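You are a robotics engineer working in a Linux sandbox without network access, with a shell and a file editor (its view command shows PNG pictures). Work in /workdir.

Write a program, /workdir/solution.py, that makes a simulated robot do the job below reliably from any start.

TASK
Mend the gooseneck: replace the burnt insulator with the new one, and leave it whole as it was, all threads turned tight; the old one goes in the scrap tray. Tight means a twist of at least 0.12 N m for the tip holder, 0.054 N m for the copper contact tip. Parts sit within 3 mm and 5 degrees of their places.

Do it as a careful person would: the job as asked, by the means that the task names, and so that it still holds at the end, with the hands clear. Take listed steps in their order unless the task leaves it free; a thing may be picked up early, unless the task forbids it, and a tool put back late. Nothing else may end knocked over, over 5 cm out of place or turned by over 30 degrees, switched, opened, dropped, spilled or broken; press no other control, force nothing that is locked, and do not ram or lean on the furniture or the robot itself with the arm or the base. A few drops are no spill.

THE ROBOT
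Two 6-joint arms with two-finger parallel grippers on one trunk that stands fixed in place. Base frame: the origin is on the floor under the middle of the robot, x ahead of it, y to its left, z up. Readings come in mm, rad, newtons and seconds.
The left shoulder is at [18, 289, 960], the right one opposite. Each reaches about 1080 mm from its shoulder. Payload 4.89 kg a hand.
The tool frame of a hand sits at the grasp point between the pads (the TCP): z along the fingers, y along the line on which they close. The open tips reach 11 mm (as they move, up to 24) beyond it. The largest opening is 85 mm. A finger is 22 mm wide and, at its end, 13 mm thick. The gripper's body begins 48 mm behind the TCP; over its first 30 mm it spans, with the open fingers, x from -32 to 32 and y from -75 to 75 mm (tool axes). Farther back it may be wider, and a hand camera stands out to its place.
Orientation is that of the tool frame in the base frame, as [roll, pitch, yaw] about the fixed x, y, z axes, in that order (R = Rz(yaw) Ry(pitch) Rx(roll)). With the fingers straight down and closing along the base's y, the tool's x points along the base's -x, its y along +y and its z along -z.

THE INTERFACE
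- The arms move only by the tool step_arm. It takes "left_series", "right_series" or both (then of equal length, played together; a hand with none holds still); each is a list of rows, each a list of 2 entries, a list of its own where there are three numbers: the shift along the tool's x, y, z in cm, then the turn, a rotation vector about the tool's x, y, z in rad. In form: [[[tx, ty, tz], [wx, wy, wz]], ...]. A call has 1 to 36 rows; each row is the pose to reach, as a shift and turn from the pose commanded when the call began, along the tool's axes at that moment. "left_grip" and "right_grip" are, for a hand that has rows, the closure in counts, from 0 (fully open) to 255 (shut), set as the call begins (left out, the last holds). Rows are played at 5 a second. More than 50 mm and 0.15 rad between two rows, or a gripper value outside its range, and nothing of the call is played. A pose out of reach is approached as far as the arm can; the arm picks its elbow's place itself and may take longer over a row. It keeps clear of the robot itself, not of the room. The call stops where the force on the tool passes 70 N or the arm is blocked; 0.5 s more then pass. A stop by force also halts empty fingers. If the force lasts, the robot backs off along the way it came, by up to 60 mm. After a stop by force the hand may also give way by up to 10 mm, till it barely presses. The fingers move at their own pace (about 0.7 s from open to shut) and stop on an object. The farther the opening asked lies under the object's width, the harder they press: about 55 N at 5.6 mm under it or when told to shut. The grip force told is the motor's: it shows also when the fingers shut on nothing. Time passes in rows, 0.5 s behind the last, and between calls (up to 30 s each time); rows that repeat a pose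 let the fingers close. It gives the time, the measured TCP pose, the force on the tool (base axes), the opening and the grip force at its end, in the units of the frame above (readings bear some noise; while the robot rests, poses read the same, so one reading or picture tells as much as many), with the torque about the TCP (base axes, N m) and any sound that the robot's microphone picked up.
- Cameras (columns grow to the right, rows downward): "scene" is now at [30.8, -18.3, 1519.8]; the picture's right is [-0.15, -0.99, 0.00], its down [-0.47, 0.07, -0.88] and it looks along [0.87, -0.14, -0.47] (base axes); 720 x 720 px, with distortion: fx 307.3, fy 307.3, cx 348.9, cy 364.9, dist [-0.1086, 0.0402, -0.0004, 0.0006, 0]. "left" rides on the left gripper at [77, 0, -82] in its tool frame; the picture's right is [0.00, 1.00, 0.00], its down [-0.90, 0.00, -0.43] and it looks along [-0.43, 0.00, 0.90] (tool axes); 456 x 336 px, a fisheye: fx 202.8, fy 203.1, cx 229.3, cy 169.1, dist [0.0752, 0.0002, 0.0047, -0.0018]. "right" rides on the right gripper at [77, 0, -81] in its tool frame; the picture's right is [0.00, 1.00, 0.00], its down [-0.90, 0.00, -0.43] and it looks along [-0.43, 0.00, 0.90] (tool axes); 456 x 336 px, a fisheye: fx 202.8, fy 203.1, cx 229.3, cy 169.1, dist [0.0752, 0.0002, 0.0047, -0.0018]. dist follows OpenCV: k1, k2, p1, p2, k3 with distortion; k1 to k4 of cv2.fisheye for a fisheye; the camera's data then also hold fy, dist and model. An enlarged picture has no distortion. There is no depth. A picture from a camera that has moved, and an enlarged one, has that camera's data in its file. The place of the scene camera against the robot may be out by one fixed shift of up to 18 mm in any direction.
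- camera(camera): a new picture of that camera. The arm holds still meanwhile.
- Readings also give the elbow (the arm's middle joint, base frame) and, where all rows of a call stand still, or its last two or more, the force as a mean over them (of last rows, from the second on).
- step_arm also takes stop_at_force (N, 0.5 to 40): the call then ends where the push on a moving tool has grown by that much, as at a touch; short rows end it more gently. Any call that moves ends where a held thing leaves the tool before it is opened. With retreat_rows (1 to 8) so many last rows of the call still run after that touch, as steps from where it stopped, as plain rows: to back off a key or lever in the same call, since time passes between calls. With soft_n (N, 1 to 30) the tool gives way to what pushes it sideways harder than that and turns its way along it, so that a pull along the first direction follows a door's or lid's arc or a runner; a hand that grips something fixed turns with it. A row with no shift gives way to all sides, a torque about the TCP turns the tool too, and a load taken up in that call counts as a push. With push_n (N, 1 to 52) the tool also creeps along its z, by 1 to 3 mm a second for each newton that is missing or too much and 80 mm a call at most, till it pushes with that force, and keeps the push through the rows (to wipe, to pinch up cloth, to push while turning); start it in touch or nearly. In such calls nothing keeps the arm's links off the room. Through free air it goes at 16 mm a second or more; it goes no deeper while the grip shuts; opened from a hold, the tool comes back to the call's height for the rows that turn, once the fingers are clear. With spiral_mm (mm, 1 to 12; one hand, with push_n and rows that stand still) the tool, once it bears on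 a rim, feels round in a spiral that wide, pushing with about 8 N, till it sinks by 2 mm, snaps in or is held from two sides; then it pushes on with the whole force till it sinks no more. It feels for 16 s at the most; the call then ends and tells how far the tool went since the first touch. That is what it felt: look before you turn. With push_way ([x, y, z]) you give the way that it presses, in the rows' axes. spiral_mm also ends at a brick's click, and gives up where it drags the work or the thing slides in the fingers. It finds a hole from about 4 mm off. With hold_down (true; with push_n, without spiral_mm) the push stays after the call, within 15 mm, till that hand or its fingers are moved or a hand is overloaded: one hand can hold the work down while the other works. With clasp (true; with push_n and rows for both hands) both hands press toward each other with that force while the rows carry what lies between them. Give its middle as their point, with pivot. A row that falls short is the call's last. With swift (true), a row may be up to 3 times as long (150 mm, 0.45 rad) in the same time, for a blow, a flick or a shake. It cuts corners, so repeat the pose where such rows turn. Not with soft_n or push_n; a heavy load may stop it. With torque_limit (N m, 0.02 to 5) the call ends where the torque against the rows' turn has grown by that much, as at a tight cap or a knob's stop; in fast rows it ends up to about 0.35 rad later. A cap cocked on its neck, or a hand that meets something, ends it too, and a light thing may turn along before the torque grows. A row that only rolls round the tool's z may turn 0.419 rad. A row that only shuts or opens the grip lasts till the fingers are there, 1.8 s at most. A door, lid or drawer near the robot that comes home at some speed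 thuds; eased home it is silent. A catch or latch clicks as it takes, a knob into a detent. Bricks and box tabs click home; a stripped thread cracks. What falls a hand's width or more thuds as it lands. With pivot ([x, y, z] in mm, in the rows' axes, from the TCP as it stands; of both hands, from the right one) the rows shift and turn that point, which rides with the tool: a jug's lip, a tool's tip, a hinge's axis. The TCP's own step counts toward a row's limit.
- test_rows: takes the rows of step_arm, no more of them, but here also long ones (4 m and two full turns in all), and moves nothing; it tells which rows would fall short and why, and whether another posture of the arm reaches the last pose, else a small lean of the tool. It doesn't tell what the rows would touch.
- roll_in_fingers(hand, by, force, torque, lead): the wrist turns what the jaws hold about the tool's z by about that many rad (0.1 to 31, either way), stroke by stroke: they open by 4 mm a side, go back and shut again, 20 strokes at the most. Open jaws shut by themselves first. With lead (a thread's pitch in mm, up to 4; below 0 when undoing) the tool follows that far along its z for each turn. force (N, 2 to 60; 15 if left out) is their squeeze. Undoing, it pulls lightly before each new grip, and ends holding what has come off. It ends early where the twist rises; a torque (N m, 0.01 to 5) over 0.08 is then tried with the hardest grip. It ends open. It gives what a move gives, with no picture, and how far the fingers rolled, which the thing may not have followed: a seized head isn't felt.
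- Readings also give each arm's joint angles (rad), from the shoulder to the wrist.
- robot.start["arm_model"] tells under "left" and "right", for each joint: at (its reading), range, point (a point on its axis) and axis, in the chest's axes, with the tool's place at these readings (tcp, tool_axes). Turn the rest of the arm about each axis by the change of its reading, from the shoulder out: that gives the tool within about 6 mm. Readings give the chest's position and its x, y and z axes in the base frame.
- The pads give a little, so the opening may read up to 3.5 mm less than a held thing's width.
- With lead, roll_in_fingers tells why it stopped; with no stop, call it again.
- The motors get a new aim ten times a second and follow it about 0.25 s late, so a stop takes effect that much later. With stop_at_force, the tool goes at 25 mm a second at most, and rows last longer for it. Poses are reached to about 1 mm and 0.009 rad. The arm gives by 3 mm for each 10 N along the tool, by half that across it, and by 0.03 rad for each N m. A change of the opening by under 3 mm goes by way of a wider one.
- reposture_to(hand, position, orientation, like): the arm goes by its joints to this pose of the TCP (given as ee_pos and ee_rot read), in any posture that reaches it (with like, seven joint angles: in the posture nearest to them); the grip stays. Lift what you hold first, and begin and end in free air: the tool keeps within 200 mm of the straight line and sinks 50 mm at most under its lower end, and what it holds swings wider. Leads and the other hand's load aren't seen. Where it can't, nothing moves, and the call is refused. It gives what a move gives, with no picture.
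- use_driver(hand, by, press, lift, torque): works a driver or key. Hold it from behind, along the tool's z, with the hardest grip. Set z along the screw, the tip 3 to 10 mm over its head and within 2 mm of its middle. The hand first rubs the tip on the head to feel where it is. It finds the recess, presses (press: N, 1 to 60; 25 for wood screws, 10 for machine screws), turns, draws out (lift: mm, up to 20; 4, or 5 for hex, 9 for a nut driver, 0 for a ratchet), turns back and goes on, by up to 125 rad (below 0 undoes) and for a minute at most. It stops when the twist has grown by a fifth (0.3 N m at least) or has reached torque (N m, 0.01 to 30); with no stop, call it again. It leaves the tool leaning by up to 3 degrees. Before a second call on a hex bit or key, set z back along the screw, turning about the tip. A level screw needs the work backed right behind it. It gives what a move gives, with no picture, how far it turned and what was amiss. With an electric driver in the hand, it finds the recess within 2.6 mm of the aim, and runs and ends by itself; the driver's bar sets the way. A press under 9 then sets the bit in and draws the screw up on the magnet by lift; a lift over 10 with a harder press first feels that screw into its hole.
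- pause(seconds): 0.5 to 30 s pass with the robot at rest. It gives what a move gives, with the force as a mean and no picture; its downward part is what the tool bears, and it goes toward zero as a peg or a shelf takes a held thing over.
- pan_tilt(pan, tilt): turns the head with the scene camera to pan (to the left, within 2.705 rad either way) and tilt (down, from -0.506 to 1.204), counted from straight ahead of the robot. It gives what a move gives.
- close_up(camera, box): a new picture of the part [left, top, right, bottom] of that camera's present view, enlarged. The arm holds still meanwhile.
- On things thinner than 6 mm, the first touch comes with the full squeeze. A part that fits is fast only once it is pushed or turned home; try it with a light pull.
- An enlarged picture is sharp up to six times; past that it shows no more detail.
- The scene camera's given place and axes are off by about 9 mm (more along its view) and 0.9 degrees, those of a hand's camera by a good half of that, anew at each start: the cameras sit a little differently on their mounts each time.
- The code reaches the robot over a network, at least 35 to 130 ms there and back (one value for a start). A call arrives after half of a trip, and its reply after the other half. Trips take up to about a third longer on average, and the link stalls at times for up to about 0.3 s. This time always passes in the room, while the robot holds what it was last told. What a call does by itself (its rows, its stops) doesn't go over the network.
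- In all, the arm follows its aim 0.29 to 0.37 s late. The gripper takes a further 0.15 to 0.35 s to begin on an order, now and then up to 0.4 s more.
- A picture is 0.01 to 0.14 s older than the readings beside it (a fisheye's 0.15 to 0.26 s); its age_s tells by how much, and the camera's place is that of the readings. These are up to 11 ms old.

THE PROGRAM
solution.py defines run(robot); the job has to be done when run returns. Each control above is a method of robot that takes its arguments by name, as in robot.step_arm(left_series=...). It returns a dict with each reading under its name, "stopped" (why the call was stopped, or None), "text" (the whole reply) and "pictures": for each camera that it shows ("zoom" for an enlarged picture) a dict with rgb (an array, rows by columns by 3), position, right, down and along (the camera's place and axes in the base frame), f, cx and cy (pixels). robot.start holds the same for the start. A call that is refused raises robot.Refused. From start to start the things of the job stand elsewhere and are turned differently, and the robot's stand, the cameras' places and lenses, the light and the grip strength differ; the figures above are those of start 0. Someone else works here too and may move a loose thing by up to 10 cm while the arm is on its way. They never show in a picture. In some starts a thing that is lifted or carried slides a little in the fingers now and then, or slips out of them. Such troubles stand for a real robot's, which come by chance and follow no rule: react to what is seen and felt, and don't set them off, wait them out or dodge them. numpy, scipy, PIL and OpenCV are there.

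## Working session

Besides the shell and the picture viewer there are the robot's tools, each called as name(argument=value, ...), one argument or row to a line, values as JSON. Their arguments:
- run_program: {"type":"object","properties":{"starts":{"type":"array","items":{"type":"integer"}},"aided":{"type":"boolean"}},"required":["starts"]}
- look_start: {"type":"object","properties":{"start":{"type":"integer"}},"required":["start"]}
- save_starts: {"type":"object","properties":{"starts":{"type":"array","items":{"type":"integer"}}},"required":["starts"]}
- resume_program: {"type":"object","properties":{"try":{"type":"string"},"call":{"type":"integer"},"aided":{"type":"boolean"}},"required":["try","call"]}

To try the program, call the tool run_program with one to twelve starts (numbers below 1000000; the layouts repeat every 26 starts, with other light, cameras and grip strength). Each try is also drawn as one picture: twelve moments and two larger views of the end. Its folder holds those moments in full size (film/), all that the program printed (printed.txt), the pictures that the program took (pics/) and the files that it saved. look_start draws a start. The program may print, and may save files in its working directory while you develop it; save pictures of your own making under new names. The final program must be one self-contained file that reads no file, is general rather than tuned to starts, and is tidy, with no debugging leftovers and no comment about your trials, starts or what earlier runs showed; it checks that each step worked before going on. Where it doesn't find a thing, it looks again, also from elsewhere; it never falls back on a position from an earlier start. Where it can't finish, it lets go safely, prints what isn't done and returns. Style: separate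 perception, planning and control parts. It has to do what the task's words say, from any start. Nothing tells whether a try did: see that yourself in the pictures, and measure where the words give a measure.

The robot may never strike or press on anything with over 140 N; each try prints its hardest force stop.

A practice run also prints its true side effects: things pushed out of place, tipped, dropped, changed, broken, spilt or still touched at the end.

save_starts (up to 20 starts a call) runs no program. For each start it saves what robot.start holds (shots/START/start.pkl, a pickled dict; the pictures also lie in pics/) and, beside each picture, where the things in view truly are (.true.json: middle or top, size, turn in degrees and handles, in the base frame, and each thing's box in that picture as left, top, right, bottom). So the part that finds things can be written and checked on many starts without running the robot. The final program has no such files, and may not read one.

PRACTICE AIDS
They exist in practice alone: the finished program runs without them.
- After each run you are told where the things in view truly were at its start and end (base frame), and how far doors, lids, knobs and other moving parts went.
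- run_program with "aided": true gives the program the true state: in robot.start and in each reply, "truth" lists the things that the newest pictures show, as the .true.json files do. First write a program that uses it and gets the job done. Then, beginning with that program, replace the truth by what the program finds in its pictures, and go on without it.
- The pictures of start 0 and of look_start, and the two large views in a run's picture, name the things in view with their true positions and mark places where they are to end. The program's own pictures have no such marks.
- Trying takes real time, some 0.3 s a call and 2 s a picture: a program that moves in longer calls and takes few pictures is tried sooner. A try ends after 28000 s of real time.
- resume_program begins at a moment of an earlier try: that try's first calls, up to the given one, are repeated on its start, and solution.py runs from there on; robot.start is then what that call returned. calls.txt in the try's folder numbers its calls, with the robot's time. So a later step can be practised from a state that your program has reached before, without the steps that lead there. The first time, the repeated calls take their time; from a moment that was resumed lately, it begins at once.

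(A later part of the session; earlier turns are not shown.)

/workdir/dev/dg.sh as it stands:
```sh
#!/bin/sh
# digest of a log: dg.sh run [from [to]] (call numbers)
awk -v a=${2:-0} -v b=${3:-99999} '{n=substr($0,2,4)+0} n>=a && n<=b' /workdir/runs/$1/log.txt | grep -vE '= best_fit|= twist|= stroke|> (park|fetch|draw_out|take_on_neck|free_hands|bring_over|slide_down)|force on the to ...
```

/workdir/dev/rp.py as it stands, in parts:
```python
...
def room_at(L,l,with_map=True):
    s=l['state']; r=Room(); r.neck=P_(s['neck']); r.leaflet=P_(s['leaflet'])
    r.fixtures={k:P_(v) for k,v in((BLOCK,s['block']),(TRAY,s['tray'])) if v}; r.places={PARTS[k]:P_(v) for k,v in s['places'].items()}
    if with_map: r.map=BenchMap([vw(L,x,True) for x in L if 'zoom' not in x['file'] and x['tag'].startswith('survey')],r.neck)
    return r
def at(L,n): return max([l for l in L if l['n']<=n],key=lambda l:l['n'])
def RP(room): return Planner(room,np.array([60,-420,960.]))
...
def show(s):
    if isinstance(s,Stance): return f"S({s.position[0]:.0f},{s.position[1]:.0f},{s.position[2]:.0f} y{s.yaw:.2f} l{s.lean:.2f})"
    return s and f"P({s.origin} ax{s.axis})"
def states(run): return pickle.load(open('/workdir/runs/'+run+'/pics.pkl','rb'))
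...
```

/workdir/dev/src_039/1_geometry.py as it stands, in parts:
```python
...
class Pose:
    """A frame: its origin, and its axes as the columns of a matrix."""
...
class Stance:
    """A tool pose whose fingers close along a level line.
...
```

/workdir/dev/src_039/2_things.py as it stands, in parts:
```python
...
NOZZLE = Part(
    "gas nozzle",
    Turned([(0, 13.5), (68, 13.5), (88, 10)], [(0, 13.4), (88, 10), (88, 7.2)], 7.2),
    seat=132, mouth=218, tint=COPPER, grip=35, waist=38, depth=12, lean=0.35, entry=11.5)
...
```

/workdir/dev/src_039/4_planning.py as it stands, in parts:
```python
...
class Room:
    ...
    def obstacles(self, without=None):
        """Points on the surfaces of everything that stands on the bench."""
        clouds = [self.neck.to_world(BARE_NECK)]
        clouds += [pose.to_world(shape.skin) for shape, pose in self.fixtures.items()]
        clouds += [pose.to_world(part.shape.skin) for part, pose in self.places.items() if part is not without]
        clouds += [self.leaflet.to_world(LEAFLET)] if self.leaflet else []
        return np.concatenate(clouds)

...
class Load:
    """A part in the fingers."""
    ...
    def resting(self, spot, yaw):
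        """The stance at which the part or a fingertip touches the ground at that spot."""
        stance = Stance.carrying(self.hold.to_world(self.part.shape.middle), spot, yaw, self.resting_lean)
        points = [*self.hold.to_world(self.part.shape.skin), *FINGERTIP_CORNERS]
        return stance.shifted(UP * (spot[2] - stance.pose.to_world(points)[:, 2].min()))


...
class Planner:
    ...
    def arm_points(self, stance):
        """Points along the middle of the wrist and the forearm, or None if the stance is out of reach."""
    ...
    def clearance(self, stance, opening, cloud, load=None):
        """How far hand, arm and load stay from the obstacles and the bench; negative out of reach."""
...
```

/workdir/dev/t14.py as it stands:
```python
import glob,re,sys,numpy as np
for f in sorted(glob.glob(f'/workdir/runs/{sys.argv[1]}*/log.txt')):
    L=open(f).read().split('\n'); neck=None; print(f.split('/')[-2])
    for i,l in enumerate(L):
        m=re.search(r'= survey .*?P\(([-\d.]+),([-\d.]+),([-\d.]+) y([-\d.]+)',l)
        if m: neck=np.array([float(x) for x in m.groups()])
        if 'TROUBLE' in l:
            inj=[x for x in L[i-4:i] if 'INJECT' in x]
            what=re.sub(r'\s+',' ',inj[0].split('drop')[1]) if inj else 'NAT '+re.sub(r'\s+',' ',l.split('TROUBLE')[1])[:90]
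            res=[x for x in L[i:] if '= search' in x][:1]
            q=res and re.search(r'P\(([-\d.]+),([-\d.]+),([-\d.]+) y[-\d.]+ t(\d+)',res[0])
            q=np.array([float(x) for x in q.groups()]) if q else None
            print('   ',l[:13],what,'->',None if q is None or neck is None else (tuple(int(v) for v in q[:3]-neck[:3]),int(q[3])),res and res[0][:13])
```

run_program(
  starts=[424,425,426,427,428,429,430,431,432,433,434,435],
  aided=true,
)

```text
start 424: the program ran to its end; ended at 1622 s after 889 calls; force stops 0; side effects: none; picture: runs/040_start424/film.png
truly, at the start (base frame, mm): new insulator middle [632.0, -195.0, 747.0], turned 7.0 degrees; long nozzle middle [790.0, -140.0, 916.0], turned -90.0 degrees; burnt insulator middle [790.0, -140.0, 865.0], turned -90.0 degrees; neck scrap top [790.0, 210.0, 744.0], turned -90.0 degrees
truly, at the end (base frame, mm): new insulator middle [790.0, -140.0, 865.0], turned 7.0 degrees; long nozzle middle [791.0, -140.0, 916.0], turned -133.0 degrees; burnt insulator middle [790.0, 211.0, 751.0], turned -68.0 degrees; neck scrap top [790.0, 210.0, 744.0], turned -90.0 degrees
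While trying to take off the contact tip: it slipped out of the fingers.
While trying to take off the gas diffuser: it slipped out of the fingers.
While trying to take off the tip holder: it slipped out of the fingers.
While trying to fit the green ring: it is not where it was.
While trying to fit the steel sleeve: it slipped out of the fingers.
The tip holder took a twist of 0.31 N m; it needs 0.12 N m.
The contact tip took a twist of 0.25 N m; it needs 0.054 N m.
While trying to fit the gas nozzle: it slipped out of the fingers.
Done: the neck is whole and tight, and the burnt insulator is in the scrap tray.

start 425: the program ran to its end; ended at 1166 s after 526 calls; force stops 9, the hardest at 86 N; side effects: none; picture: runs/040_start425/film.png
truly, at the start (base frame, mm): new insulator middle [800.0, -356.0, 747.0], turned -107.0 degrees; long nozzle middle [790.0, -40.0, 916.0], turned -90.0 degrees; burnt insulator middle [790.0, -40.0, 865.0], turned -90.0 degrees; neck scrap top [769.0, 58.0, 744.0], turned -164.0 degrees
truly, at the end (base frame, mm): new insulator middle [790.0, -40.0, 865.0], turned -42.0 degrees; green seal ring middle [777.0, -4.0, 750.0], turned -83.0 degrees; steel sleeve middle [782.0, 24.0, 752.0], turned -13.0 degrees; gas diffuser middle [751.0, 52.0, 751.0], turned -80.0 degrees; tip holder middle [677.0, -17.0, 756.0], turned 173.0 degrees; copper contact tip middle [780.0, -38.0, 754.0], turned 19.0 degrees; long nozzle middle [753.0, 239.0, 753.0], turned 30.0 degrees; burnt insulator middle [715.0, 150.0, 747.0], turned -76.0 degrees; neck scrap top [769.0, 58.0, 744.0], turned -163.0 degrees
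off the gas diffuser: it slipped out of the fingers.
While trying to take off the steel sleeve: it slipped out of the fingers.
While trying to take off the green ring: it slipped out of the fingers.
While trying to move the contact tip aside: the hand met something on its way down.
While trying to move the contact tip aside: stopped in row 10 (right hand): the force on the tool passed its limit at 70 N (the readings are from after the stop); the commanded pose is now the measured one.
While trying to move the contact tip aside: stopped in row 5 (right hand): the force on the tool passed its limit at 70 N (the readings are from after the stop); the commanded pose is now the measured one.
While trying to move the contact tip aside: stopped in row 7 (right hand): the force on the tool passed its limit at 81 N (the readings are from after the stop); the commanded pose is now the measured one.
While trying to move the contact tip aside: stopped in row 5 (right hand): the force on the tool passed its limit at 70 N (the readings are from after the stop); the commanded pose is now the measured one.
While trying to move the contact tip aside: the hand met something on its way down.
While trying to move the contact tip aside: stopped in row 9 (right hand): the force on the tool passed its limit at 81 N (the readings are from after the stop); the commanded pose is now the measured one.
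While trying to move the contact tip aside: stopped in row 6 (right hand): the force on the tool passed its limit at 70 N (the readings are from after the stop); the commanded pose is now the measured one.
While trying to move the contact tip aside: stopped in row 7 (right hand): the force on the tool passed its limit at 70 N (the readings are from after the stop); the commanded pose is now the measured one.
While trying to move the contact tip aside: it is not where it was.
While trying to move the contact tip aside: stopped in row 12 (right hand): the force on the tool passed its limit at 86 N (the readings are from after the stop); the commanded pose is now the measured one.
While trying to move the contact tip aside: stopped in row 6 (right hand): the force on the tool passed its limit at 70 N (the readings are from after the stop); the commanded pose is now the measured one.
Stopped: could not move the contact tip aside. Not done: fit the green ring; fit the steel sleeve; fit the tip holder; fit the gas diffuser; fit the contact tip; fit the gas nozzle; scrap the burnt insulator.

start 426: the program ran to its end; ended at 1600 s after 844 calls; force stops 0; side effects: none; picture: runs/040_start426/film.png
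truly, at the start (base frame, mm): new insulator middle [887.0, -143.0, 747.0], turned -80.0 degrees; long nozzle middle [840.0, -190.0, 916.0], turned -90.0 degrees; burnt insulator middle [840.0, -190.0, 865.0], turned -90.0 degrees; neck scrap top [840.0, 160.0, 744.0], turned -90.0 degrees
truly, at the end (base frame, mm): new insulator middle [840.0, -190.0, 865.0], turned 50.0 degrees; long nozzle middle [840.0, -190.0, 916.0], turned -92.0 degrees; burnt insulator middle [841.0, 158.0, 751.0], turned -70.0 degrees; neck scrap top [840.0, 160.0, 744.0], turned -90.0 degrees
While trying to take off the gas diffuser: it slipped out of the fingers.
While trying to take off the tip holder: it slipped out of the fingers.
While trying to take off the steel sleeve: it slipped out of the fingers.
While trying to fit the green ring: it slipped out of the fingers.
While trying to fit the green ring: it slipped out of the fingers.
The tip holder took a twist of 0.28 N m; it needs 0.12 N m.
The contact tip took a twist of 0.22 N m; it needs 0.054 N m.
Done: the neck is whole and tight, and the burnt insulator is in the scrap tray.

start 427: the program ran to its end; ended at 1624 s after 869 calls; force stops 0; side effects: none; picture: runs/040_start427/film.png
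truly, at the start (base frame, mm): new insulator middle [788.0, -367.0, 747.0], turned -147.0 degrees; long nozzle middle [840.0, -190.0, 916.0], turned -90.0 degrees; burnt insulator middle [840.0, -190.0, 865.0], turned -90.0 degrees; neck scrap top [840.0, 160.0, 744.0], turned -90.0 degrees
truly, at the end (base frame, mm): new insulator middle [840.0, -191.0, 865.0], turned -167.0 degrees; long nozzle middle [841.0, -190.0, 916.0], turned -92.0 degrees; burnt insulator middle [840.0, 156.0, 751.0], turned -69.0 degrees; neck scrap top [840.0, 160.0, 744.0], turned -90.0 degrees
While trying to take off the contact tip: it slipped out of the fingers.
While trying to take off the gas diffuser: it slipped out of the fingers.
While trying to take off the steel sleeve: it slipped out of the fingers.
While trying to move the gas diffuser aside: it slipped out of the fingers.
While trying to move the gas diffuser aside: it slipped out of the fingers.
The tip holder took a twist of 0.28 N m; it needs 0.12 N m.
The contact tip took a twist of 0.18 N m; it needs 0.054 N m.
Done: the neck is whole and tight, and the burnt insulator is in the scrap tray.

start 428: the program ran to its end; ended at 1962 s after 1026 calls; force stops 0; side effects: pressed on torch bench with the arm or base; picture: runs/040_start428/film.png
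truly, at the start (base frame, mm): new insulator middle [871.0, -141.0, 747.0], turned 149.0 degrees; long nozzle middle [790.0, -90.0, 916.0], turned -90.0 degrees; burnt insulator middle [790.0, -90.0, 865.0], turned -90.0 degrees; neck scrap top [790.0, 260.0, 744.0], turned -90.0 degrees
truly, at the end (base frame, mm): new insulator middle [790.0, -90.0, 865.0], turned 134.0 degrees; steel sleeve middle [790.0, -91.0, 888.0], turned -103.0 degrees; gas diffuser middle [790.0, -90.0, 913.0], turned 11.0 degrees; tip holder middle [790.0, -90.0, 912.0], turned -73.0 degrees; copper contact tip middle [790.0, -90.0, 940.0], turned -6.0 degrees; long nozzle middle [785.0, 146.0, 784.0], turned 48.0 degrees; burnt insulator middle [812.0, 54.0, 747.0], turned -84.0 degrees; neck scrap top [790.0, 260.0, 744.0], turned -90.0 degrees

The tip holder took a twist of 0.28 N m; it needs 0.12 N m.
The contact tip took a twist of 0.24 N m; it needs 0.054 N m.
While trying to fit the gas nozzle: stopped in row 11 (right hand): the arm was blocked (forearm on something outside); the commanded pose is now the measured one.
While trying to fit the gas nozzle: stopped in row 10 (right hand): the arm was blocked (forearm on something outside); the commanded pose is now the measured one.
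While trying to fit the gas nozzle: stopped in row 11 (right hand): the arm was blocked (forearm on something outside); the commanded pose is now the measured one.
While trying to fit the gas nozzle: stopped in row 12 (right hand): the arm was blocked (forearm on something outside); the commanded pose is now the measured one.
While trying to fit the gas nozzle: stopped in row 11 (right hand): the arm was blocked (forearm on something outside); the commanded pose is now the measured one.
While trying to fit the gas nozzle: stopped in row 10 (right hand): the arm was blocked (forearm on something outside); the commanded pose is now the measured one.
While trying to fit the gas nozzle: stopped in row 12 (right hand): the arm was blocked (forearm on something outside); the commanded pose is now the measured one.
While trying to fit the gas nozzle: stopped in row 11 (right hand): the arm was blocked (forearm on something outside); the commanded pose is now the measured one.
While trying to fit the gas nozzle: stopped in row 11 (right hand): the arm was blocked (forearm on something outside); the commanded pose is now the measured one.
While trying to fit the gas nozzle: stopped in row 11 (right hand): the arm was blocked (forearm on something outside); the commanded pose is now the measured one.
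While trying to fit the gas nozzle: stopped in row 10 (right hand): the arm was blocked (forearm on something outside); the commanded pose is now the measured one.
While trying to fit the gas nozzle: stopped in row 11 (right hand): the arm was blocked (forearm on something outside); the commanded pose is now the measured one.
Stopped: could not fit the gas nozzle. Not done: fit the gas nozzle; scrap the burnt insulator.
While withdrawing the hands: stopped in row 10 (right hand): the arm was blocked (forearm on something outside); the commanded pose is now the measured one.
While withdrawing the hands: stopped in row 9 (right hand): the arm was blocked (forearm on something outside); the commanded pose is now the measured one.

start 429: the program ran to its end; ended at 1682 s after 861 calls; force stops 0; side effects: none; picture: runs/040_start429/film.png
truly, at the start (base frame, mm): new insulator middle [856.0, 21.0, 747.0], turned -76.0 degrees; long nozzle middle [840.0, -40.0, 916.0], turned -90.0 degrees; burnt insulator middle [840.0, -40.0, 865.0], turned -90.0 degrees; neck scrap top [840.0, 310.0, 744.0], turned -90.0 degrees
truly, at the end (base frame, mm): new insulator middle [840.0, -40.0, 865.0], turned 43.0 degrees; long nozzle middle [841.0, -40.0, 916.0], turned -90.0 degrees; burnt insulator middle [842.0, 308.0, 751.0], turned -169.0 degrees; neck scrap top [840.0, 310.0, 744.0], turned -90.0 degrees
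While trying to take off the contact tip: it slipped out of the fingers.
While trying to take off the gas diffuser: it slipped out of the fingers.
While trying to take off the steel sleeve: it slipped out of the fingers.
While trying to take off the burnt insulator: it slipped out of the fingers.
While trying to fit the new insulator: it slipped out of the fingers.
The tip holder took a twist of 0.28 N m; it needs 0.12 N m.
The contact tip took a twist of 0.23 N m; it needs 0.054 N m.
Done: the neck is whole and tight, and the burnt insulator is in the scrap tray.

start 430: the program ran to its end; ended at 1636 s after 833 calls; force stops 0; side effects: none; picture: runs/040_start430/film.png
truly, at the start (base frame, mm): new insulator middle [773.0, -101.0, 747.0], turned -100.0 degrees; long nozzle middle [790.0, -140.0, 916.0], turned -90.0 degrees; burnt insulator middle [790.0, -140.0, 865.0], turned -90.0 degrees; neck scrap top [790.0, 210.0, 744.0], turned -90.0 degrees
truly, at the end (base frame, mm): new insulator middle [790.0, -140.0, 865.0], turned -79.0 degrees; long nozzle middle [791.0, -140.0, 916.0], turned -99.0 degrees; burnt insulator middle [789.0, 210.0, 751.0], turned -78.0 degrees; neck scrap top [790.0, 210.0, 744.0], turned -90.0 degrees
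While trying to take off the gas nozzle: it slipped out of the fingers.
While trying to take off the contact tip: it slipped out of the fingers.
While trying to take off the tip holder: it slipped out of the fingers.
While trying to take off the burnt insulator: it slipped out of the fingers.
While trying to fit the new insulator: it is not where it was.
The tip holder took a twist of 0.26 N m; it needs 0.12 N m.
While trying to fit the contact tip: it slipped out of the fingers.
The contact tip took a twist of 0.22 N m; it needs 0.054 N m.
Done: the neck is whole and tight, and the burnt insulator is in the scrap tray.

start 431: the program ran to its end; ended at 1589 s after 762 calls; force stops 0; side effects: neck seal on the floor; picture: runs/040_start431/film.png
truly, at the start (base frame, mm): new insulator middle [639.0, -199.0, 747.0], turned -20.0 degrees; long nozzle middle [790.0, -90.0, 916.0], turned -90.0 degrees; burnt insulator middle [790.0, -90.0, 865.0], turned -90.0 degrees; neck scrap top [790.0, 260.0, 744.0], turned -90.0 degrees
truly, at the end (base frame, mm): new insulator middle [790.0, -90.0, 865.0], turned 12.0 degrees; steel sleeve middle [691.0, 42.0, 748.0], turned -79.0 degrees; gas diffuser middle [750.0, 17.0, 747.0], turned -82.0 degrees; tip holder middle [750.0, -31.0, 756.0], turned -60.0 degrees; copper contact tip middle [810.0, -299.0, 763.0], turned 179.0 degrees; long nozzle middle [728.0, 163.0, 784.0], turned -74.0 degrees; burnt insulator middle [834.0, 16.0, 747.0], turned -89.0 degrees; neck scrap top [790.0, 260.0, 744.0], turned -90.0 degrees
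While trying to take off the tip holder: it slipped out of the fingers.
While trying to fit the new insulator: it slipped out of the fingers.
While trying to fit the new insulator: it slipped out of the fingers.
While trying to fit the new insulator: it slipped out of the fingers.
While trying to fit the green ring: it slipped out of the fingers.
Stopped: the green ring is nowhere to be seen. Not done: fit the green ring; fit the steel sleeve; fit the tip holder; fit the gas diffuser; fit the contact tip; fit the gas nozzle; scrap the burnt insulator.

start 432: the program ran to its end; ended at 1650 s after 903 calls; force stops 0; side effects: none; picture: runs/040_start432/film.png
truly, at the start (base frame, mm): new insulator middle [657.0, -121.0, 747.0], turned -121.0 degrees; long nozzle middle [790.0, -40.0, 916.0], turned -90.0 degrees; burnt insulator middle [790.0, -40.0, 865.0], turned -90.0 degrees; neck scrap top [790.0, 310.0, 744.0], turned -90.0 degrees
truly, at the end (base frame, mm): new insulator middle [790.0, -41.0, 865.0], turned -94.0 degrees; long nozzle middle [790.0, -40.0, 916.0], turned -90.0 degrees; burnt insulator middle [792.0, 308.0, 751.0], turned -67.0 degrees; neck scrap top [790.0, 310.0, 744.0], turned -90.0 degrees
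While trying to take off the contact tip: it slipped out of the fingers.
While trying to take off the gas diffuser: it slipped out of the fingers.
While trying to fit the new insulator: it slipped out of the fingers.
While trying to fit the steel sleeve: it slipped out of the fingers.
The tip holder took a twist of 0.27 N m; it needs 0.12 N m.
While trying to fit the contact tip: it slipped out of the fingers.
The contact tip took a twist of 0.20 N m; it needs 0.054 N m.
Done: the neck is whole and tight, and the burnt insulator is in the scrap tray.

start 433: the program ran to its end; ended at 1642 s after 847 calls; force stops 0; side effects: none; picture: runs/040_start433/film.png
truly, at the start (base frame, mm): new insulator middle [749.0, -178.0, 747.0], turned 179.0 degrees; long nozzle middle [840.0, -40.0, 916.0], turned -90.0 degrees; burnt insulator middle [840.0, -40.0, 865.0], turned -90.0 degrees; neck scrap top [840.0, 310.0, 744.0], turned -90.0 degrees
truly, at the end (base frame, mm): new insulator middle [840.0, -40.0, 865.0], turned -175.0 degrees; long nozzle middle [840.0, -40.0, 916.0], turned -90.0 degrees; burnt insulator middle [837.0, 306.0, 751.0], turned -76.0 degrees; neck scrap top [840.0, 310.0, 744.0], turned -90.0 degrees
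While trying to take off the contact tip: it slipped out of the fingers.
While trying to take off the gas diffuser: it slipped out of the fingers.
While trying to take off the tip holder: it slipped out of the fingers.
While trying to take off the burnt insulator: it slipped out of the fingers.
While trying to fit the green ring: it slipped out of the fingers.
The tip holder took a twist of 0.28 N m; it needs 0.12 N m.
The contact tip took a twist of 0.20 N m; it needs 0.054 N m.
Done: the neck is whole and tight, and the burnt insulator is in the scrap tray.

start 434: the program ran to its end; ended at 1587 s after 881 calls; force stops 0; side effects: none; picture: runs/040_start434/film.png
truly, at the start (base frame, mm): new insulator middle [768.0, -332.0, 747.0], turned -16.0 degrees; long nozzle middle [840.0, -190.0, 916.0], turned -90.0 degrees; burnt insulator middle [840.0, -190.0, 865.0], turned -90.0 degrees; neck scrap top [840.0, 160.0, 744.0], turned -90.0 degrees
truly, at the end (base frame, mm): new insulator middle [840.0, -190.0, 865.0], turned -23.0 degrees; long nozzle middle [840.0, -190.0, 916.0], turned -91.0 degrees; burnt insulator middle [837.0, 157.0, 751.0], turned -79.0 degrees; neck scrap top [840.0, 160.0, 744.0], turned -90.0 degrees
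While trying to take off the tip holder: it slipped out of the fingers.
While trying to take off the green ring: it slipped out of the fingers.
While trying to take off the burnt insulator: it slipped out of the fingers.
While trying to move the tip holder aside: it slipped out of the fingers.
While trying to fit the steel sleeve: it slipped out of the fingers.
The tip holder took a twist of 0.30 N m; it needs 0.12 N m.
The contact tip took a twist of 0.24 N m; it needs 0.054 N m.
Done: the neck is whole and tight, and the burnt insulator is in the scrap tray.

start 435: the program ran to its end; ended at 1644 s after 886 calls; force stops 0; side effects: none; picture: runs/040_start435/film.png
truly, at the start (base frame, mm): new insulator middle [999.0, -301.0, 747.0], turned 36.0 degrees; long nozzle middle [890.0, -190.0, 916.0], turned -90.0 degrees; burnt insulator middle [890.0, -190.0, 865.0], turned -90.0 degrees; neck scrap top [890.0, 160.0, 744.0], turned -90.0 degrees
truly, at the end (base frame, mm): new insulator middle [890.0, -190.0, 865.0], turned 38.0 degrees; long nozzle middle [890.0, -191.0, 916.0], turned -96.0 degrees; burnt insulator middle [892.0, 158.0, 751.0], turned -64.0 degrees; neck scrap top [890.0, 160.0, 744.0], turned -90.0 degrees
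While trying to take off the green ring: it slipped out of the fingers.
While trying to fit the new insulator: it slipped out of the fingers.
The tip holder took a twist of 0.29 N m; it needs 0.12 N m.
While trying to fit the contact tip: it slipped out of the fingers.
While trying to fit the contact tip: it slipped out of the fingers.
While trying to fit the contact tip: it slipped out of the fingers.
The contact tip took a twist of 0.24 N m; it needs 0.054 N m.
Done: the neck is whole and tight, and the burnt insulator is in the scrap tray.
```

```bash
cd /workdir/dev; python t14.py 040 | cut -c1-170 | grep -A22 -E "425|428|431" | grep -vE "^--" | head -70; n=$(grep -m1 "forearm" ../runs/040_start428/log.txt | cut -c2-5); W=230 ./dg.sh 040_start428 $((n-40)) $((n+25)) | grep -v weakest
```

```text
040_start425
    [  85  194.7]  gas nozzle P(-28.0,228.1,87.8 y-1.34 t0) -> ((-14, 240, 11), 89) [  99  228.7]
    [ 143  338.8]  contact tip P(-13.6,30.5,205.2 y-2.63 t0) -> ((-13, 20, 14), 89) [ 207  482.8]
    [ 218  519.6]  gas diffuser P(-34.7,79.2,182.0 y-1.53 t0) -> ((-37, 89, 4), 0) [ 233  542.6]
    [ 289  659.5]  steel sleeve P(-6.0,13.2,177.2 y-1.57 t0) -> ((-1, 62, 8), 28) [ 331  737.7]
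    [ 343  767.4]  green ring P(-12.3,25.8,180.9 y-1.58 t0) -> ((-16, 35, 9), 87) [ 386  848.3]
    [ 449  984.0] NAT  the hand met something on its way down | descend S(779.1,-33.1,774.8 y-1.37 l0.63) S(778. -> ((-13, 20, 15), 93) [ 473 1027.7]
    [ 452  989.6] NAT  stopped in row 10 (right hand): the force on the tool passed its limit at 70 N (the readi -> ((-13, 20, 15), 93) [ 473 1027.7]
    [ 454  992.8] NAT  stopped in row 5 (right hand): the force on the tool passed its limit at 70 N (the readin -> ((-13, 20, 15), 93) [ 473 1027.7]
    [ 456  996.2] NAT  stopped in row 7 (right hand): the force on the tool passed its limit at 81 N (the readin -> ((-13, 20, 15), 93) [ 473 1027.7]
    [ 458  999.4] NAT  stopped in row 5 (right hand): the force on the tool passed its limit at 70 N (the readin -> ((-13, 20, 15), 93) [ 473 1027.7]
    [ 481 1062.4] NAT  the hand met something on its way down | descend S(779.2,-34.8,774.8 y-1.38 l0.63) S(777. -> ((-13, 19, 15), 90) [ 503 1103.7]
    [ 484 1068.3] NAT  stopped in row 9 (right hand): the force on the tool passed its limit at 81 N (the readin -> ((-13, 19, 15), 90) [ 503 1103.7]
    [ 486 1071.5] NAT  stopped in row 6 (right hand): the force on the tool passed its limit at 70 N (the readin -> ((-13, 19, 15), 90) [ 503 1103.7]
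    [ 488 1075.1] NAT  stopped in row 7 (right hand): the force on the tool passed its limit at 70 N (the readin -> ((-13, 19, 15), 90) [ 503 1103.7]
    [ 517 1145.6] NAT  it is not where it was | see right contact tip 4 S(780.8,-30.5,772.9 y-1.34 l0.63) open 1 -> None []
    [ 520 1153.0] NAT  stopped in row 12 (right hand): the force on the tool passed its limit at 86 N (the readi -> None []
    [ 522 1156.2] NAT  stopped in row 6 (right hand): the force on the tool passed its limit at 70 N (the readin -> None []
040_start426
    [ 162  367.4]  gas diffuser P(-31.9,79.9,152.5 y-1.51 t0) -> ((-33, 81, 0), 0) [ 177  392.7]
    [ 220  481.7]  tip holder P(-18.4,41.8,185.1 y-2.61 t0) -> ((-21, 47, 0), 0) [ 248  539.2]
    [ 262  580.4]  steel sleeve P(-68.2,58.2,106.5 y-1.51 t0) -> ((-72, 57, 0), 0) [ 276  602.2]
    [ 369  771.3]  green ring P(0.2,82.0,171.9 y-1.38 t0) -> ((1, 66, 0), 0) [ 397  817.8]
040_start428
    [  87  226.1]  gas nozzle P(-7.5,18.9,231.3 y-1.57 t0) -> ((-18, 282, 43), 114) [ 122  336.2]
    [ 194  501.4]  gas diffuser P(-29.8,72.1,169.5 y-1.52 t0) -> ((-21, 51, 9), 91) [ 211  529.6]
    [ 295  694.7]  green ring P(-2.8,7.4,176.8 y-1.57 t0) -> ((-44, 43, 9), 91) [ 322  741.5]
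    [ 366  831.3]  new insulator P(84.1,-8.4,73.6 y0.00 t0) -> ((83, -6, 0), 0) [ 382  860.8]
    [ 402  906.3]  new insulator P(83.4,54.0,120.0 y-0.13 t0) -> ((80, 53, 0), 0) [ 430  955.3]
    [ 916 1779.4] NAT  stopped in row 11 (right hand): the arm was blocked (forearm on something outside); the c -> None []
    [ 924 1791.6] NAT  stopped in row 10 (right hand): the arm was blocked (forearm on something outside); the c -> None []
    [ 932 1804.5] NAT  stopped in row 11 (right hand): the arm was blocked (forearm on something outside); the c -> None []
    [ 940 1817.3] NAT  stopped in row 12 (right hand): the arm was blocked (forearm on something outside); the c -> None []
    [ 948 1830.1] NAT  stopped in row 11 (right hand): the arm was blocked (forearm on something outside); the c -> None []
    [ 956 1843.5] NAT  stopped in row 10 (right hand): the arm was blocked (forearm on something outside); the c -> None []
    [ 964 1857.1] NAT  stopped in row 12 (right hand): the arm was blocked (forearm on something outside); the c -> None []
    [ 972 1870.4] NAT  stopped in row 11 (right hand): the arm was blocked (forearm on something outside); the c -> None []
    [ 980 1883.0] NAT  stopped in row 11 (right hand): the arm was blocked (forearm on something outside); the c -> None []
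    [ 988 1895.7] NAT  stopped in row 11 (right hand): the arm was blocked (forearm on something outside); the c -> None []
    [ 996 1908.3] NAT  stopped in row 10 (right hand): the arm was blocked (forearm on something outside); the c -> None []
    [1004 1921.1] NAT  stopped in row 11 (right hand): the arm was blocked (forearm on something outside); the c -> None []
    [1012 1933.7] NAT  stopped in row 10 (right hand): the arm was blocked (forearm on something outside); the c -> None []
    [1020 1946.0] NAT  stopped in row 9 (right hand): the arm was blocked (forearm on something outside); the co -> None []
040_start429
    [ 136  327.6]  contact tip P(-47.0,-195.2,87.5 y0.48 t0) -> ((-47, -188, 6), 93) [ 150  353.2]
    [ 163  395.8]  gas diffuser P(-30.6,77.9,159.2 y-1.52 t0) -> ((-57, 66, 9), 91) [ 178  421.7]
040_start431
    [ 208  424.1]  tip holder P(-37.2,58.1,166.6 y3.14 t0) -> ((-40, 58, 0), 0) [ 223  451.1]
    [ 305  613.6]  new insulator P(-44.1,41.1,161.5 y-0.75 t0) -> ((72, -12, 13), 89) [ 332  658.7]
    [ 374  751.7]  new insulator P(-18.4,136.9,59.5 y2.33 t89) -> ((47, 127, 9), 40) [ 390  777.0]
    [ 411  832.4]  new insulator P(-113.0,110.2,78.8 y-1.85 t0) -> ((-118, 74, 0), 0) [ 425  855.5]
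    [ 482  952.7]  green ring P(-52.8,47.9,143.7 y-1.54 t0) -> None []
040_start432
    [ 129  285.2]  contact tip P(-89.7,-37.2,124.1 y2.35 t0) -> ((-91, -41, 7), 94) [ 143  310.7]
    [ 156  357.4]  gas diffuser P(-39.6,108.7,61.9 y-1.43 t0) -> ((-39, 108, 0), 0) [ 172  383.7]
    [ 296  620.5]  new insulator P(-67.1,27.5,131.7 y0.03 t0) -> ((-64, 30, 0), 0) [ 322  661.3]
    [ 401  791.3]  steel sleeve P(-4.3,9.3,176.3 y-1.57 t0) -> ((-44, 85, 0), 0) [ 427  834.7]
    [ 705 1291.3]  contact tip P(-75.2,-37.5,55.1 y-0.64 t5) -> ((-70, -38, 0), 0) [ 720 1320.2]
040_start433
    [ 131  290.7]  contact tip P(-78.4,-73.8,66.1 y0.48 t0) -> ((-76, -79, 0), 0) [ 145  314.8]
    [ 156  356.8]  gas diffuser P(-26.2,58.4,205.4 y-1.57 t0) -> ((-26, 63, 0), 0) [ 174  387.6]
    [ 209  479.1]  tip holder P(-75.8,131.5,95.2 y0.94 t0) -> ((-76, 131, 0), 0) [ 223  504.1]
    [ 279  641.6]  burnt insulator P(-102.1,-59.2,64.8 y-1.57 t0) -> ((-119, -48, 0), 0) [ 293  663.0]
    [ 344  756.4]  green ring P(-16.0,35.1,184.1 y-1.57 t0) -> ((-36, 54, 8), 66) [ 371  802.9]
040_start434
    [ 201  410.6]  tip holder P(-20.6,48.3,186.9 y-2.63 t0) -> ((-22, 51, 0), 0) [ 229  464.5]
    [ 264  538.4]  green ring P(-3.2,8.2,176.0 y-1.57 t0) -> ((5, 53, 0), 0) [ 292  583.4]
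    [ 304  613.5]  burnt insulator P(-4.1,11.0,177.8 y-1.57 t0) -> ((-10, 222, 0), 0) [ 352  701.2]
    [ 402  793.0]  tip holder P(-92.7,1.1,43.9 y0.01 t0) -> ((-91, -22, 9), 85) [ 416  817.7]
    [ 494  959.2]  steel sleeve P(-61.5,88.2,117.6 y-1.48 t0) -> ((-58, 86, 0), 0) [ 519  999.2]
[ 878 1711.2] = see right gas nozzle 4 -> P(770.5,192.4,783.1 y1.60 t113) fit=0.80 err=[ 0.1 0.1 -1.4] true=[772.0, 152.0, 767.0] tilt=114 
[ 879 1714.0] = take_hold L(gas nozzle P(44.2,0.0,22.6 y3.12 t102) sq=False) open=27.2 gf=51.0 at P(772.4,143.4,776.0 y1.61 t144) 
[ 882 1717.9] = check_hold L(gas nozzle P(44.2,0.0,22.6 y3.12 t102) sq=False) open=27.2 err=[-0. 0.6 -1.2] true=[773.0, 151.0, 834.0] tilt=114 
[ 882 1717.9] > set_down right [773.6 149.7 739.8] -2.092
[ 885 1721.5] = check_hold L(gas nozzle P(44.2,0.0,22.6 y3.12 t102) sq=False) open=27.2 err=[-0.1 0.1 -0.9] true=[774.0, 150.0, 800.0] tilt=90 
[ 888 1727.3] = touch_down S(771.7,146.2,766.0 y-2.09 l-0.21) 6.521 -> True dz=-0.5 
[ 892 1732.5] = see right gas nozzle 6 -> P(796.2,188.3,754.2 y0.64 t91) fit=0.73 err=[-0.4 -0. 0.3] true=[775.0, 150.0, 753.0] tilt=90 
[ 892 1732.5] > pick_up right gas nozzle
[ 897 1742.7] = see right gas nozzle 10 -> P(795.9,187.6,752.5 y-1.53 t89) fit=0.72 err=[-0.6 -0.7 0.2] true=[775.0, 150.0, 753.0] tilt=90 
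[ 903 1751.3] = see right gas nozzle 4 -> P(796.0,187.7,752.8 y-1.30 t89) fit=0.84 err=[-0.6 -0.7 0.2] true=[775.0, 150.0, 753.0] tilt=90 
[ 904 1753.6] = take_hold L(gas nozzle P(-38.4,0.0,29.9 y-0.03 t111) sq=False) open=27.3 gf=51.1 at P(773.7,147.3,767.3 y-2.09 t160) 
[ 907 1757.5] = check_hold L(gas nozzle P(-38.4,0.0,29.9 y-0.03 t111) sq=False) open=27.3 err=[-0.4 0.4 -0.4] true=[773.0, 149.0, 821.0] tilt=90 
[ 907 1757.5] > set_down right [785.6 149.7 739.8] -2.098
[ 913 1771.7] = check_hold L(gas nozzle P(-38.4,0.0,29.9 y-0.03 t111) sq=False) open=27.3 err=[ 0.2 -0.2 0.4] true=[784.0, 149.0, 830.0] tilt=6 
[ 916 1779.4] stop: (right hand): the arm was blocked (forearm on something outside); the commanded pose is now the measured one at [778.6, 138.3, 802.9] F [-0.4, -0.6, -1.9]
[ 916 1779.4] TROUBLE (right hand): the arm was blocked (forearm on something outside); the commanded pose is now the measured one | move S(778.6,137.6,746.3 y-2.10 l-1.12) 1.2 S(778.6,138.3,802.9 y-2.10 l-1.12) open 27.3 50.5 F [
[ 918 1782.3] > set_down right [785.6 149.7 739.8] -2.098
[ 921 1785.1] = check_hold L(gas nozzle P(-38.4,0.0,29.9 y-0.03 t111) sq=False) open=27.3 err=[-0.1 0.5 0.5] true=[786.0, 150.0, 830.0] tilt=5 
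[ 924 1791.6] stop: (right hand): the arm was blocked (forearm on something outside); the commanded pose is now the measured one at [780.2, 138.7, 793.2] F [-0.1, -0.6, -1.2]
[ 924 1791.6] TROUBLE (right hand): the arm was blocked (forearm on something outside); the commanded pose is now the measured one | move S(778.6,137.6,746.3 y-2.10 l-1.12) 1.2 S(780.2,138.7,793.2 y-2.10 l-1.13) open 27.3 51.1 F [
[ 926 1794.7] > set_down right [785.6 149.7 739.8] -2.098
[ 929 1797.4] = check_hold L(gas nozzle P(-38.4,0.0,29.9 y-0.03 t111) sq=False) open=27.3 err=[0.4 0.3 0.3] true=[786.0, 149.0, 827.0] tilt=6 
[ 932 1804.5] stop: (right hand): the arm was blocked (forearm on something outside); the commanded pose is now the measured one at [780.9, 138.0, 791.2] F [0.0, 0.0, -2.0]
[ 932 1804.5] TROUBLE (right hand): the arm was blocked (forearm on something outside); the commanded pose is now the measured one | move S(778.6,137.6,746.3 y-2.10 l-1.12) 1.2 S(780.9,138.0,791.2 y-2.10 l-1.12) open 27.3 51.1 F [
[ 934 1807.6] > set_down right [785.6 149.7 739.8] -2.098
[ 937 1810.4] = check_hold L(gas nozzle P(-38.4,0.0,29.9 y-0.03 t111) sq=False) open=27.3 err=[0.3 0.3 0.3] true=[786.0, 149.0, 828.0] tilt=6 
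[ 940 1817.3] stop: (right hand): the arm was blocked (forearm on something outside); the commanded pose is now the measured one at [780.6, 137.4, 792.5] F [0.2, -0.1, -1.3]
[ 940 1817.3] TROUBLE (right hand): the arm was blocked (forearm on something outside); the commanded pose is now the measured one | move S(778.6,137.6,746.3 y-2.10 l-1.12) 1.2 S(780.6,137.4,792.5 y-2.10 l-1.13) open 27.3 50.7 F [
```

```bash
cd /workdir/dev; n=$(grep -m1 "> move_aside contact" ../runs/040_start425/log.txt | cut -c2-5); W=260 ./dg.sh 040_start425 $((n-5)) $((n+110)) | grep -v weakest | sed 's/the commanded pose is now the measured one//; s/(the readings are from after the stop)//'
```

```text
[ 437 948.8] = slide_down -> True over=0.1 xy=[0.4 0.2] 
[ 441 953.4] = see_on_neck new insulator -> True (P(789.1,-41.0,858.4 y-1.57 t0) 0.607) err=[-0.1 -0.4 -0.4] true=[790.0, -40.0, 865.0] tilt=0 
[ 441 953.4] > fit green ring
[ 441 953.4] > move_aside contact tip
[ 441 953.4] > pick_up right contact tip
[ 447 977.9] = see right contact tip 10 -> P(776.2,-18.8,755.7 y0.23 t93) fit=0.75 err=[-0.1 1.1 0.8] true=[780.0, -38.0, 754.0] tilt=94 
[ 449 984.0] TROUBLE the hand met something on its way down | descend S(779.1,-33.1,774.8 y-1.37 l0.63) S(778.3,-29.9,780.9 y-1.37 l0.63) open 19.0 0.2 F [0.4, 0.1, 0.5]
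[ 452 989.6] stop: (right hand): the force on the tool passed its limit at 70 N ; the commanded pose is now the m at [777.1, -28.7, 825.0] F [4.1, 0.8, -1.1]
[ 452 989.6] TROUBLE (right hand): the force on the tool passed its limit at 70 N ;  | move S(778.3,-29.9,903.8 y-1.37 l0.63) 10 S(777.1,-28.7,825.0 y-1.35 l0.60) open 38.6 1.3 F [
[ 454 992.8] stop: (right hand): the force on the tool passed its limit at 70 N ; the commanded pose is now the me at [780.3, -29.0, 833.7] F [9.8, -0.1, 5.3]
[ 454 992.8] TROUBLE (right hand): the force on the tool passed its limit at 70 N ;  | move S(777.1,-28.7,940.0 y-1.35 l0.60) 10 S(780.3,-29.0,833.7 y-1.33 l0.59) open 36.0 4.8 F [
[ 456 996.2] stop: (right hand): the force on the tool passed its limit at 81 N ; the commanded pose is now the me at [776.2, -28.5, 843.6] F [0.2, -1.1, 1.2]
[ 456 996.2] TROUBLE (right hand): the force on the tool passed its limit at 81 N ;  | move S(780.3,-29.0,943.7 y-1.33 l0.59) 10 S(776.2,-28.5,843.6 y-1.32 l0.58) open 53.1 0.0 F [
[ 458 999.4] stop: (right hand): the force on the tool passed its limit at 70 N ; the commanded pose is now the me at [779.6, -27.8, 851.9] F [2.5, -0.1, 2.4]
[ 458 999.4] TROUBLE (right hand): the force on the tool passed its limit at 70 N ;  | move S(776.2,-28.5,943.6 y-1.32 l0.58) 10 S(779.6,-27.8,851.9 y-1.31 l0.57) open 40.9 2.0 F [
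[ 460 1003.9] > search contact tip
[ 464 1010.4] best_fit 1 3 (P(776.5,-20.1,753.8 y0.02 t88) 0.535) err=[-0.1 -0.2 0.4] true=[780.0, -38.0, 754.0] tilt=94
[ 473 1027.7] best_fit 2 88 (P(776.1,-20.3,755.0 y1.15 t93) 0.422) err=[-0.3 -0.4 0.1] true=[780.0, -38.0, 754.0] tilt=94
[ 473 1027.7] = _confirm right contact tip P(776.5,-20.1,753.8 y0.02 t88) -> (P(776.1,-20.3,755.0 y1.15 t93) 0.422) cpu17
[ 473 1027.7] = search P(776.1,-20.3,755.0 y1.15 t93) err=[-0.3 -0.4 0.1] true=[780.0, -38.0, 754.0] tilt=94 cpu21
[ 473 1027.7] > move_aside contact tip
[ 473 1027.7] > pick_up right contact tip
[ 479 1056.7] = see right contact tip 10 -> P(776.5,-20.5,755.2 y1.08 t93) fit=0.66 err=[-0. -0.6 0.1] true=[780.0, -38.0, 754.0] tilt=94 
[ 481 1062.4] TROUBLE the hand met something on its way down | descend S(779.2,-34.8,774.8 y-1.38 l0.63) S(777.0,-28.9,780.8 y-1.38 l0.63) open 18.2 0.0 F [0.9, -0.6, 0.6]
[ 484 1068.3] stop: (right hand): the force on the tool passed its limit at 81 N ; the commanded pose is now the me at [776.6, -27.3, 822.8] F [10.6, 5.4, -3.0]
[ 484 1068.3] TROUBLE (right hand): the force on the tool passed its limit at 81 N ;  | move S(777.0,-28.9,868.8 y-1.38 l0.63) 10 S(776.6,-27.3,822.8 y-1.37 l0.62) open 35.1 5.0 F 
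[ 486 1071.5] stop: (right hand): the force on the tool passed its limit at 70 N ; the commanded pose is now the me at [778.1, -24.8, 833.7] F [-0.1, -1.5, -0.3]
[ 486 1071.5] TROUBLE (right hand): the force on the tool passed its limit at 70 N ;  | move S(776.6,-27.3,937.8 y-1.37 l0.62) 10 S(778.1,-24.8,833.7 y-1.35 l0.59) open 38.2 0.1 F 
[ 488 1075.1] stop: (right hand): the force on the tool passed its limit at 70 N ; the commanded pose is now the me at [779.8, -22.8, 846.7] F [1.2, 0.1, -2.9]
[ 488 1075.1] TROUBLE (right hand): the force on the tool passed its limit at 70 N ;  | move S(778.1,-24.8,943.7 y-1.35 l0.59) 10 S(779.8,-22.8,846.7 y-1.33 l0.57) open 36.8 0.1 F 
[ 490 1079.6] > search contact tip
[ 494 1086.0] best_fit 1 2 (P(784.2,-52.2,754.0 y-2.93 t89) 0.392) err=[-0.1 3.8 0.4] true=[780.0, -38.0, 754.0] tilt=94
[ 503 1103.7] best_fit 2 77 (P(776.1,-20.6,754.6 y0.10 t90) 0.452) err=[-0.8 -0.8 0.8] true=[780.0, -38.0, 754.0] tilt=94
[ 503 1103.7] = _confirm right contact tip P(784.2,-52.2,754.0 y-2.93 t89) -> (P(776.1,-20.6,754.6 y0.10 t90) 0.452) cpu19
[ 503 1103.7] = search P(776.1,-20.6,754.6 y0.10 t90) err=[-0.8 -0.8 0.8] true=[780.0, -38.0, 754.0] tilt=94 cpu24
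[ 503 1103.7] > move_aside contact tip
[ 503 1103.7] > pick_up right contact tip
[ 509 1134.7] = see right contact tip 10 -> P(775.9,-19.4,755.3 y0.60 t92) fit=0.70 err=[0.2 0.6 0.8] true=[780.0, -38.0, 754.0] tilt=94 
[ 517 1145.6] TROUBLE it is not where it was | see right contact tip 4 S(780.8,-30.5,772.9 y-1.34 l0.63) open 19.5 2.2 F [-2.7, -9.3, 7.6]
[ 520 1153.0] stop: (right hand): the force on the tool passed its limit at 86 N ; the commanded pose is now the m at [780.4, -30.8, 834.6] F [13.1, 6.1, -3.5]
[ 520 1153.0] TROUBLE (right hand): the force on the tool passed its limit at 86 N ;  | move S(780.8,-30.5,903.8 y-1.34 l0.63) 10 S(780.4,-30.8,834.6 y-1.34 l0.63) open 37.8 6.1 F 
[ 522 1156.2] stop: (right hand): the force on the tool passed its limit at 70 N ; the commanded pose is now the me at [781.0, -30.6, 847.5] F [0.1, -0.2, -0.9]
[ 522 1156.2] TROUBLE (right hand): the force on the tool passed its limit at 70 N ;  | move S(780.4,-30.8,944.6 y-1.34 l0.63) 10 S(781.0,-30.6,847.5 y-1.33 l0.61) open 40.4 0.5 F 
[ 522 1156.2] > withdraw 
[ 526 1165.8] END
```

```bash
cd /workdir/dev; cat > t33.py <<'E'
from rp import *
import pickle
L=states('040_start428'); l=at(L,913); room=room_at(L,l,False); P=RP(room)
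ld=l['state']['arms']['right']['load']; load=Load(NOZZLE,Pose(*ld[1]),ld[2])
print(show(room.neck), {p.name:q.origin.round() for p,q in room.places.items()}, show(room.leaflet), [show(p) for p in room.fixtures.values()])
s=load.resting(np.array([785.6,149.7,739.8]),-2.098); print(show(s))
for s in (s, Stance(np.array([778.6,138.3,790.]),-2.10,-1.12)):
    pts=P.arm_points(s); cloud=room.obstacles(NOZZLE)
    print(pts.round()); print(cdist(cloud,pts).min(0).round(), P.clearance(s,46,cloud))
S=pickle.load(open(glob.glob('/workdir/shots/*/start.pkl')[0],'rb'))
import pprint; pprint.pprint(S['arm_model']['right'],width=200)
E
python t33.py; ls ../runs/040_start428 ../runs/040_start428/film; sed -n '913,918p' ../runs/040_start428/calls.txt
```

```text
P([789.64 -90.29 739.79] ax[0. 0. 1.]) {'burnt insulator': array([812.,  54., 740.]), 'steel sleeve': array([790., -90., 880.]), 'tip holder': array([790., -90., 896.]), 'contact tip': array([790., -90., 921.]), 'gas nozzle': array([796., 188., 753.]), 'gas diffuser': array([790., -90., 906.]), 'green ring': array([790., -90., 872.]), 'new insulator': array([790., -90., 858.])} P([953.8  -32.52 739.79] ax[0. 0. 1.]) ['P([ 809.71 -320.35  739.77] ax[-0.  0.  1.])', 'P([789.52 261.17 739.73] ax[-0.  0.  1.])']
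S(779,138,789 y-2.10 l-1.12)
[[ 669.  -51.  894.]
 [ 644.  -60.  852.]
 [ 619.  -69.  809.]
 [ 643. -132.  809.]
 [ 666. -195.  809.]
 [ 624. -210.  863.]
 [ 582. -226.  917.]
 [ 541. -241.  971.]
 [ 499. -257. 1025.]]
[115. 134. 141. 119.  96. 147. 210. 276. 339.] 7.41283025417215
[[ 669.  -50.  895.]
 [ 644.  -59.  853.]
 [ 619.  -68.  811.]
 [ 642. -131.  811.]
 [ 666. -194.  811.]
 [ 624. -209.  865.]
 [ 582. -225.  918.]
 [ 540. -241.  972.]
 [ 499. -256. 1026.]]
[116. 134. 141. 120.  96. 148. 210. 277. 339.] 8.829485309253528
{'at': [-0.06388, -0.19722, 0.0, 1.53519, 1.33814, 1.57062, -0.0637],
 'axis': [[0.0, 0.0, 1.0], [0.0639, 0.998, 0.0], [0.0, 0.0, 0.0], [0.0639, 0.998, 0.0], [-0.0639, -0.998, 0.0], [-0.998, 0.0639, -0.0002], [0.0002, 0.0002, -1.0]],
 'point': [[60.0, -420.0, 0.0], [68.8, -282.3, 0.0], [68.8, -282.3, 0.0], [-22.7, -407.7, 416.8], [358.0, -432.1, 507.2], [366.1, -305.3, 507.2], [465.9, -311.7, 407.2]],
 'range': [[-2.96706, 2.96706], [-1.65806, 1.95477], [0.0, 0.0], [0.03491, 2.86234], [-1.15192, 4.76475], [-2.96706, 2.96706], [-3.05433, 3.05433]],
 'slides': [False, False, False, False, False, False, False],
 'tcp': [465.9, -311.7, 265.2],
 'tool_axes': [[-1.0, 0.0002, -0.0002], [0.0002, 1.0, 0.0002], [0.0002, 0.0002, -1.0]]}
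../runs/040_start428:
calls.txt
film
film.png
log.txt
pics
pics.pkl
printed.txt
solution.py

../runs/040_start428/film:
00_0s.png
01_51s.png
02_115s.png
03_200s.png
04_293s.png
05_485s.png
06_671s.png
07_1030s.png
08_1205s.png
09_1411s.png
10_1740s.png
11_1962s.png
913 1771.9 s close_up
914 1773.3 s step_arm
915 1776.0 s step_arm
916 1779.4 s step_arm
917 1781.1 s pause
918 1782.3 s step_arm
```

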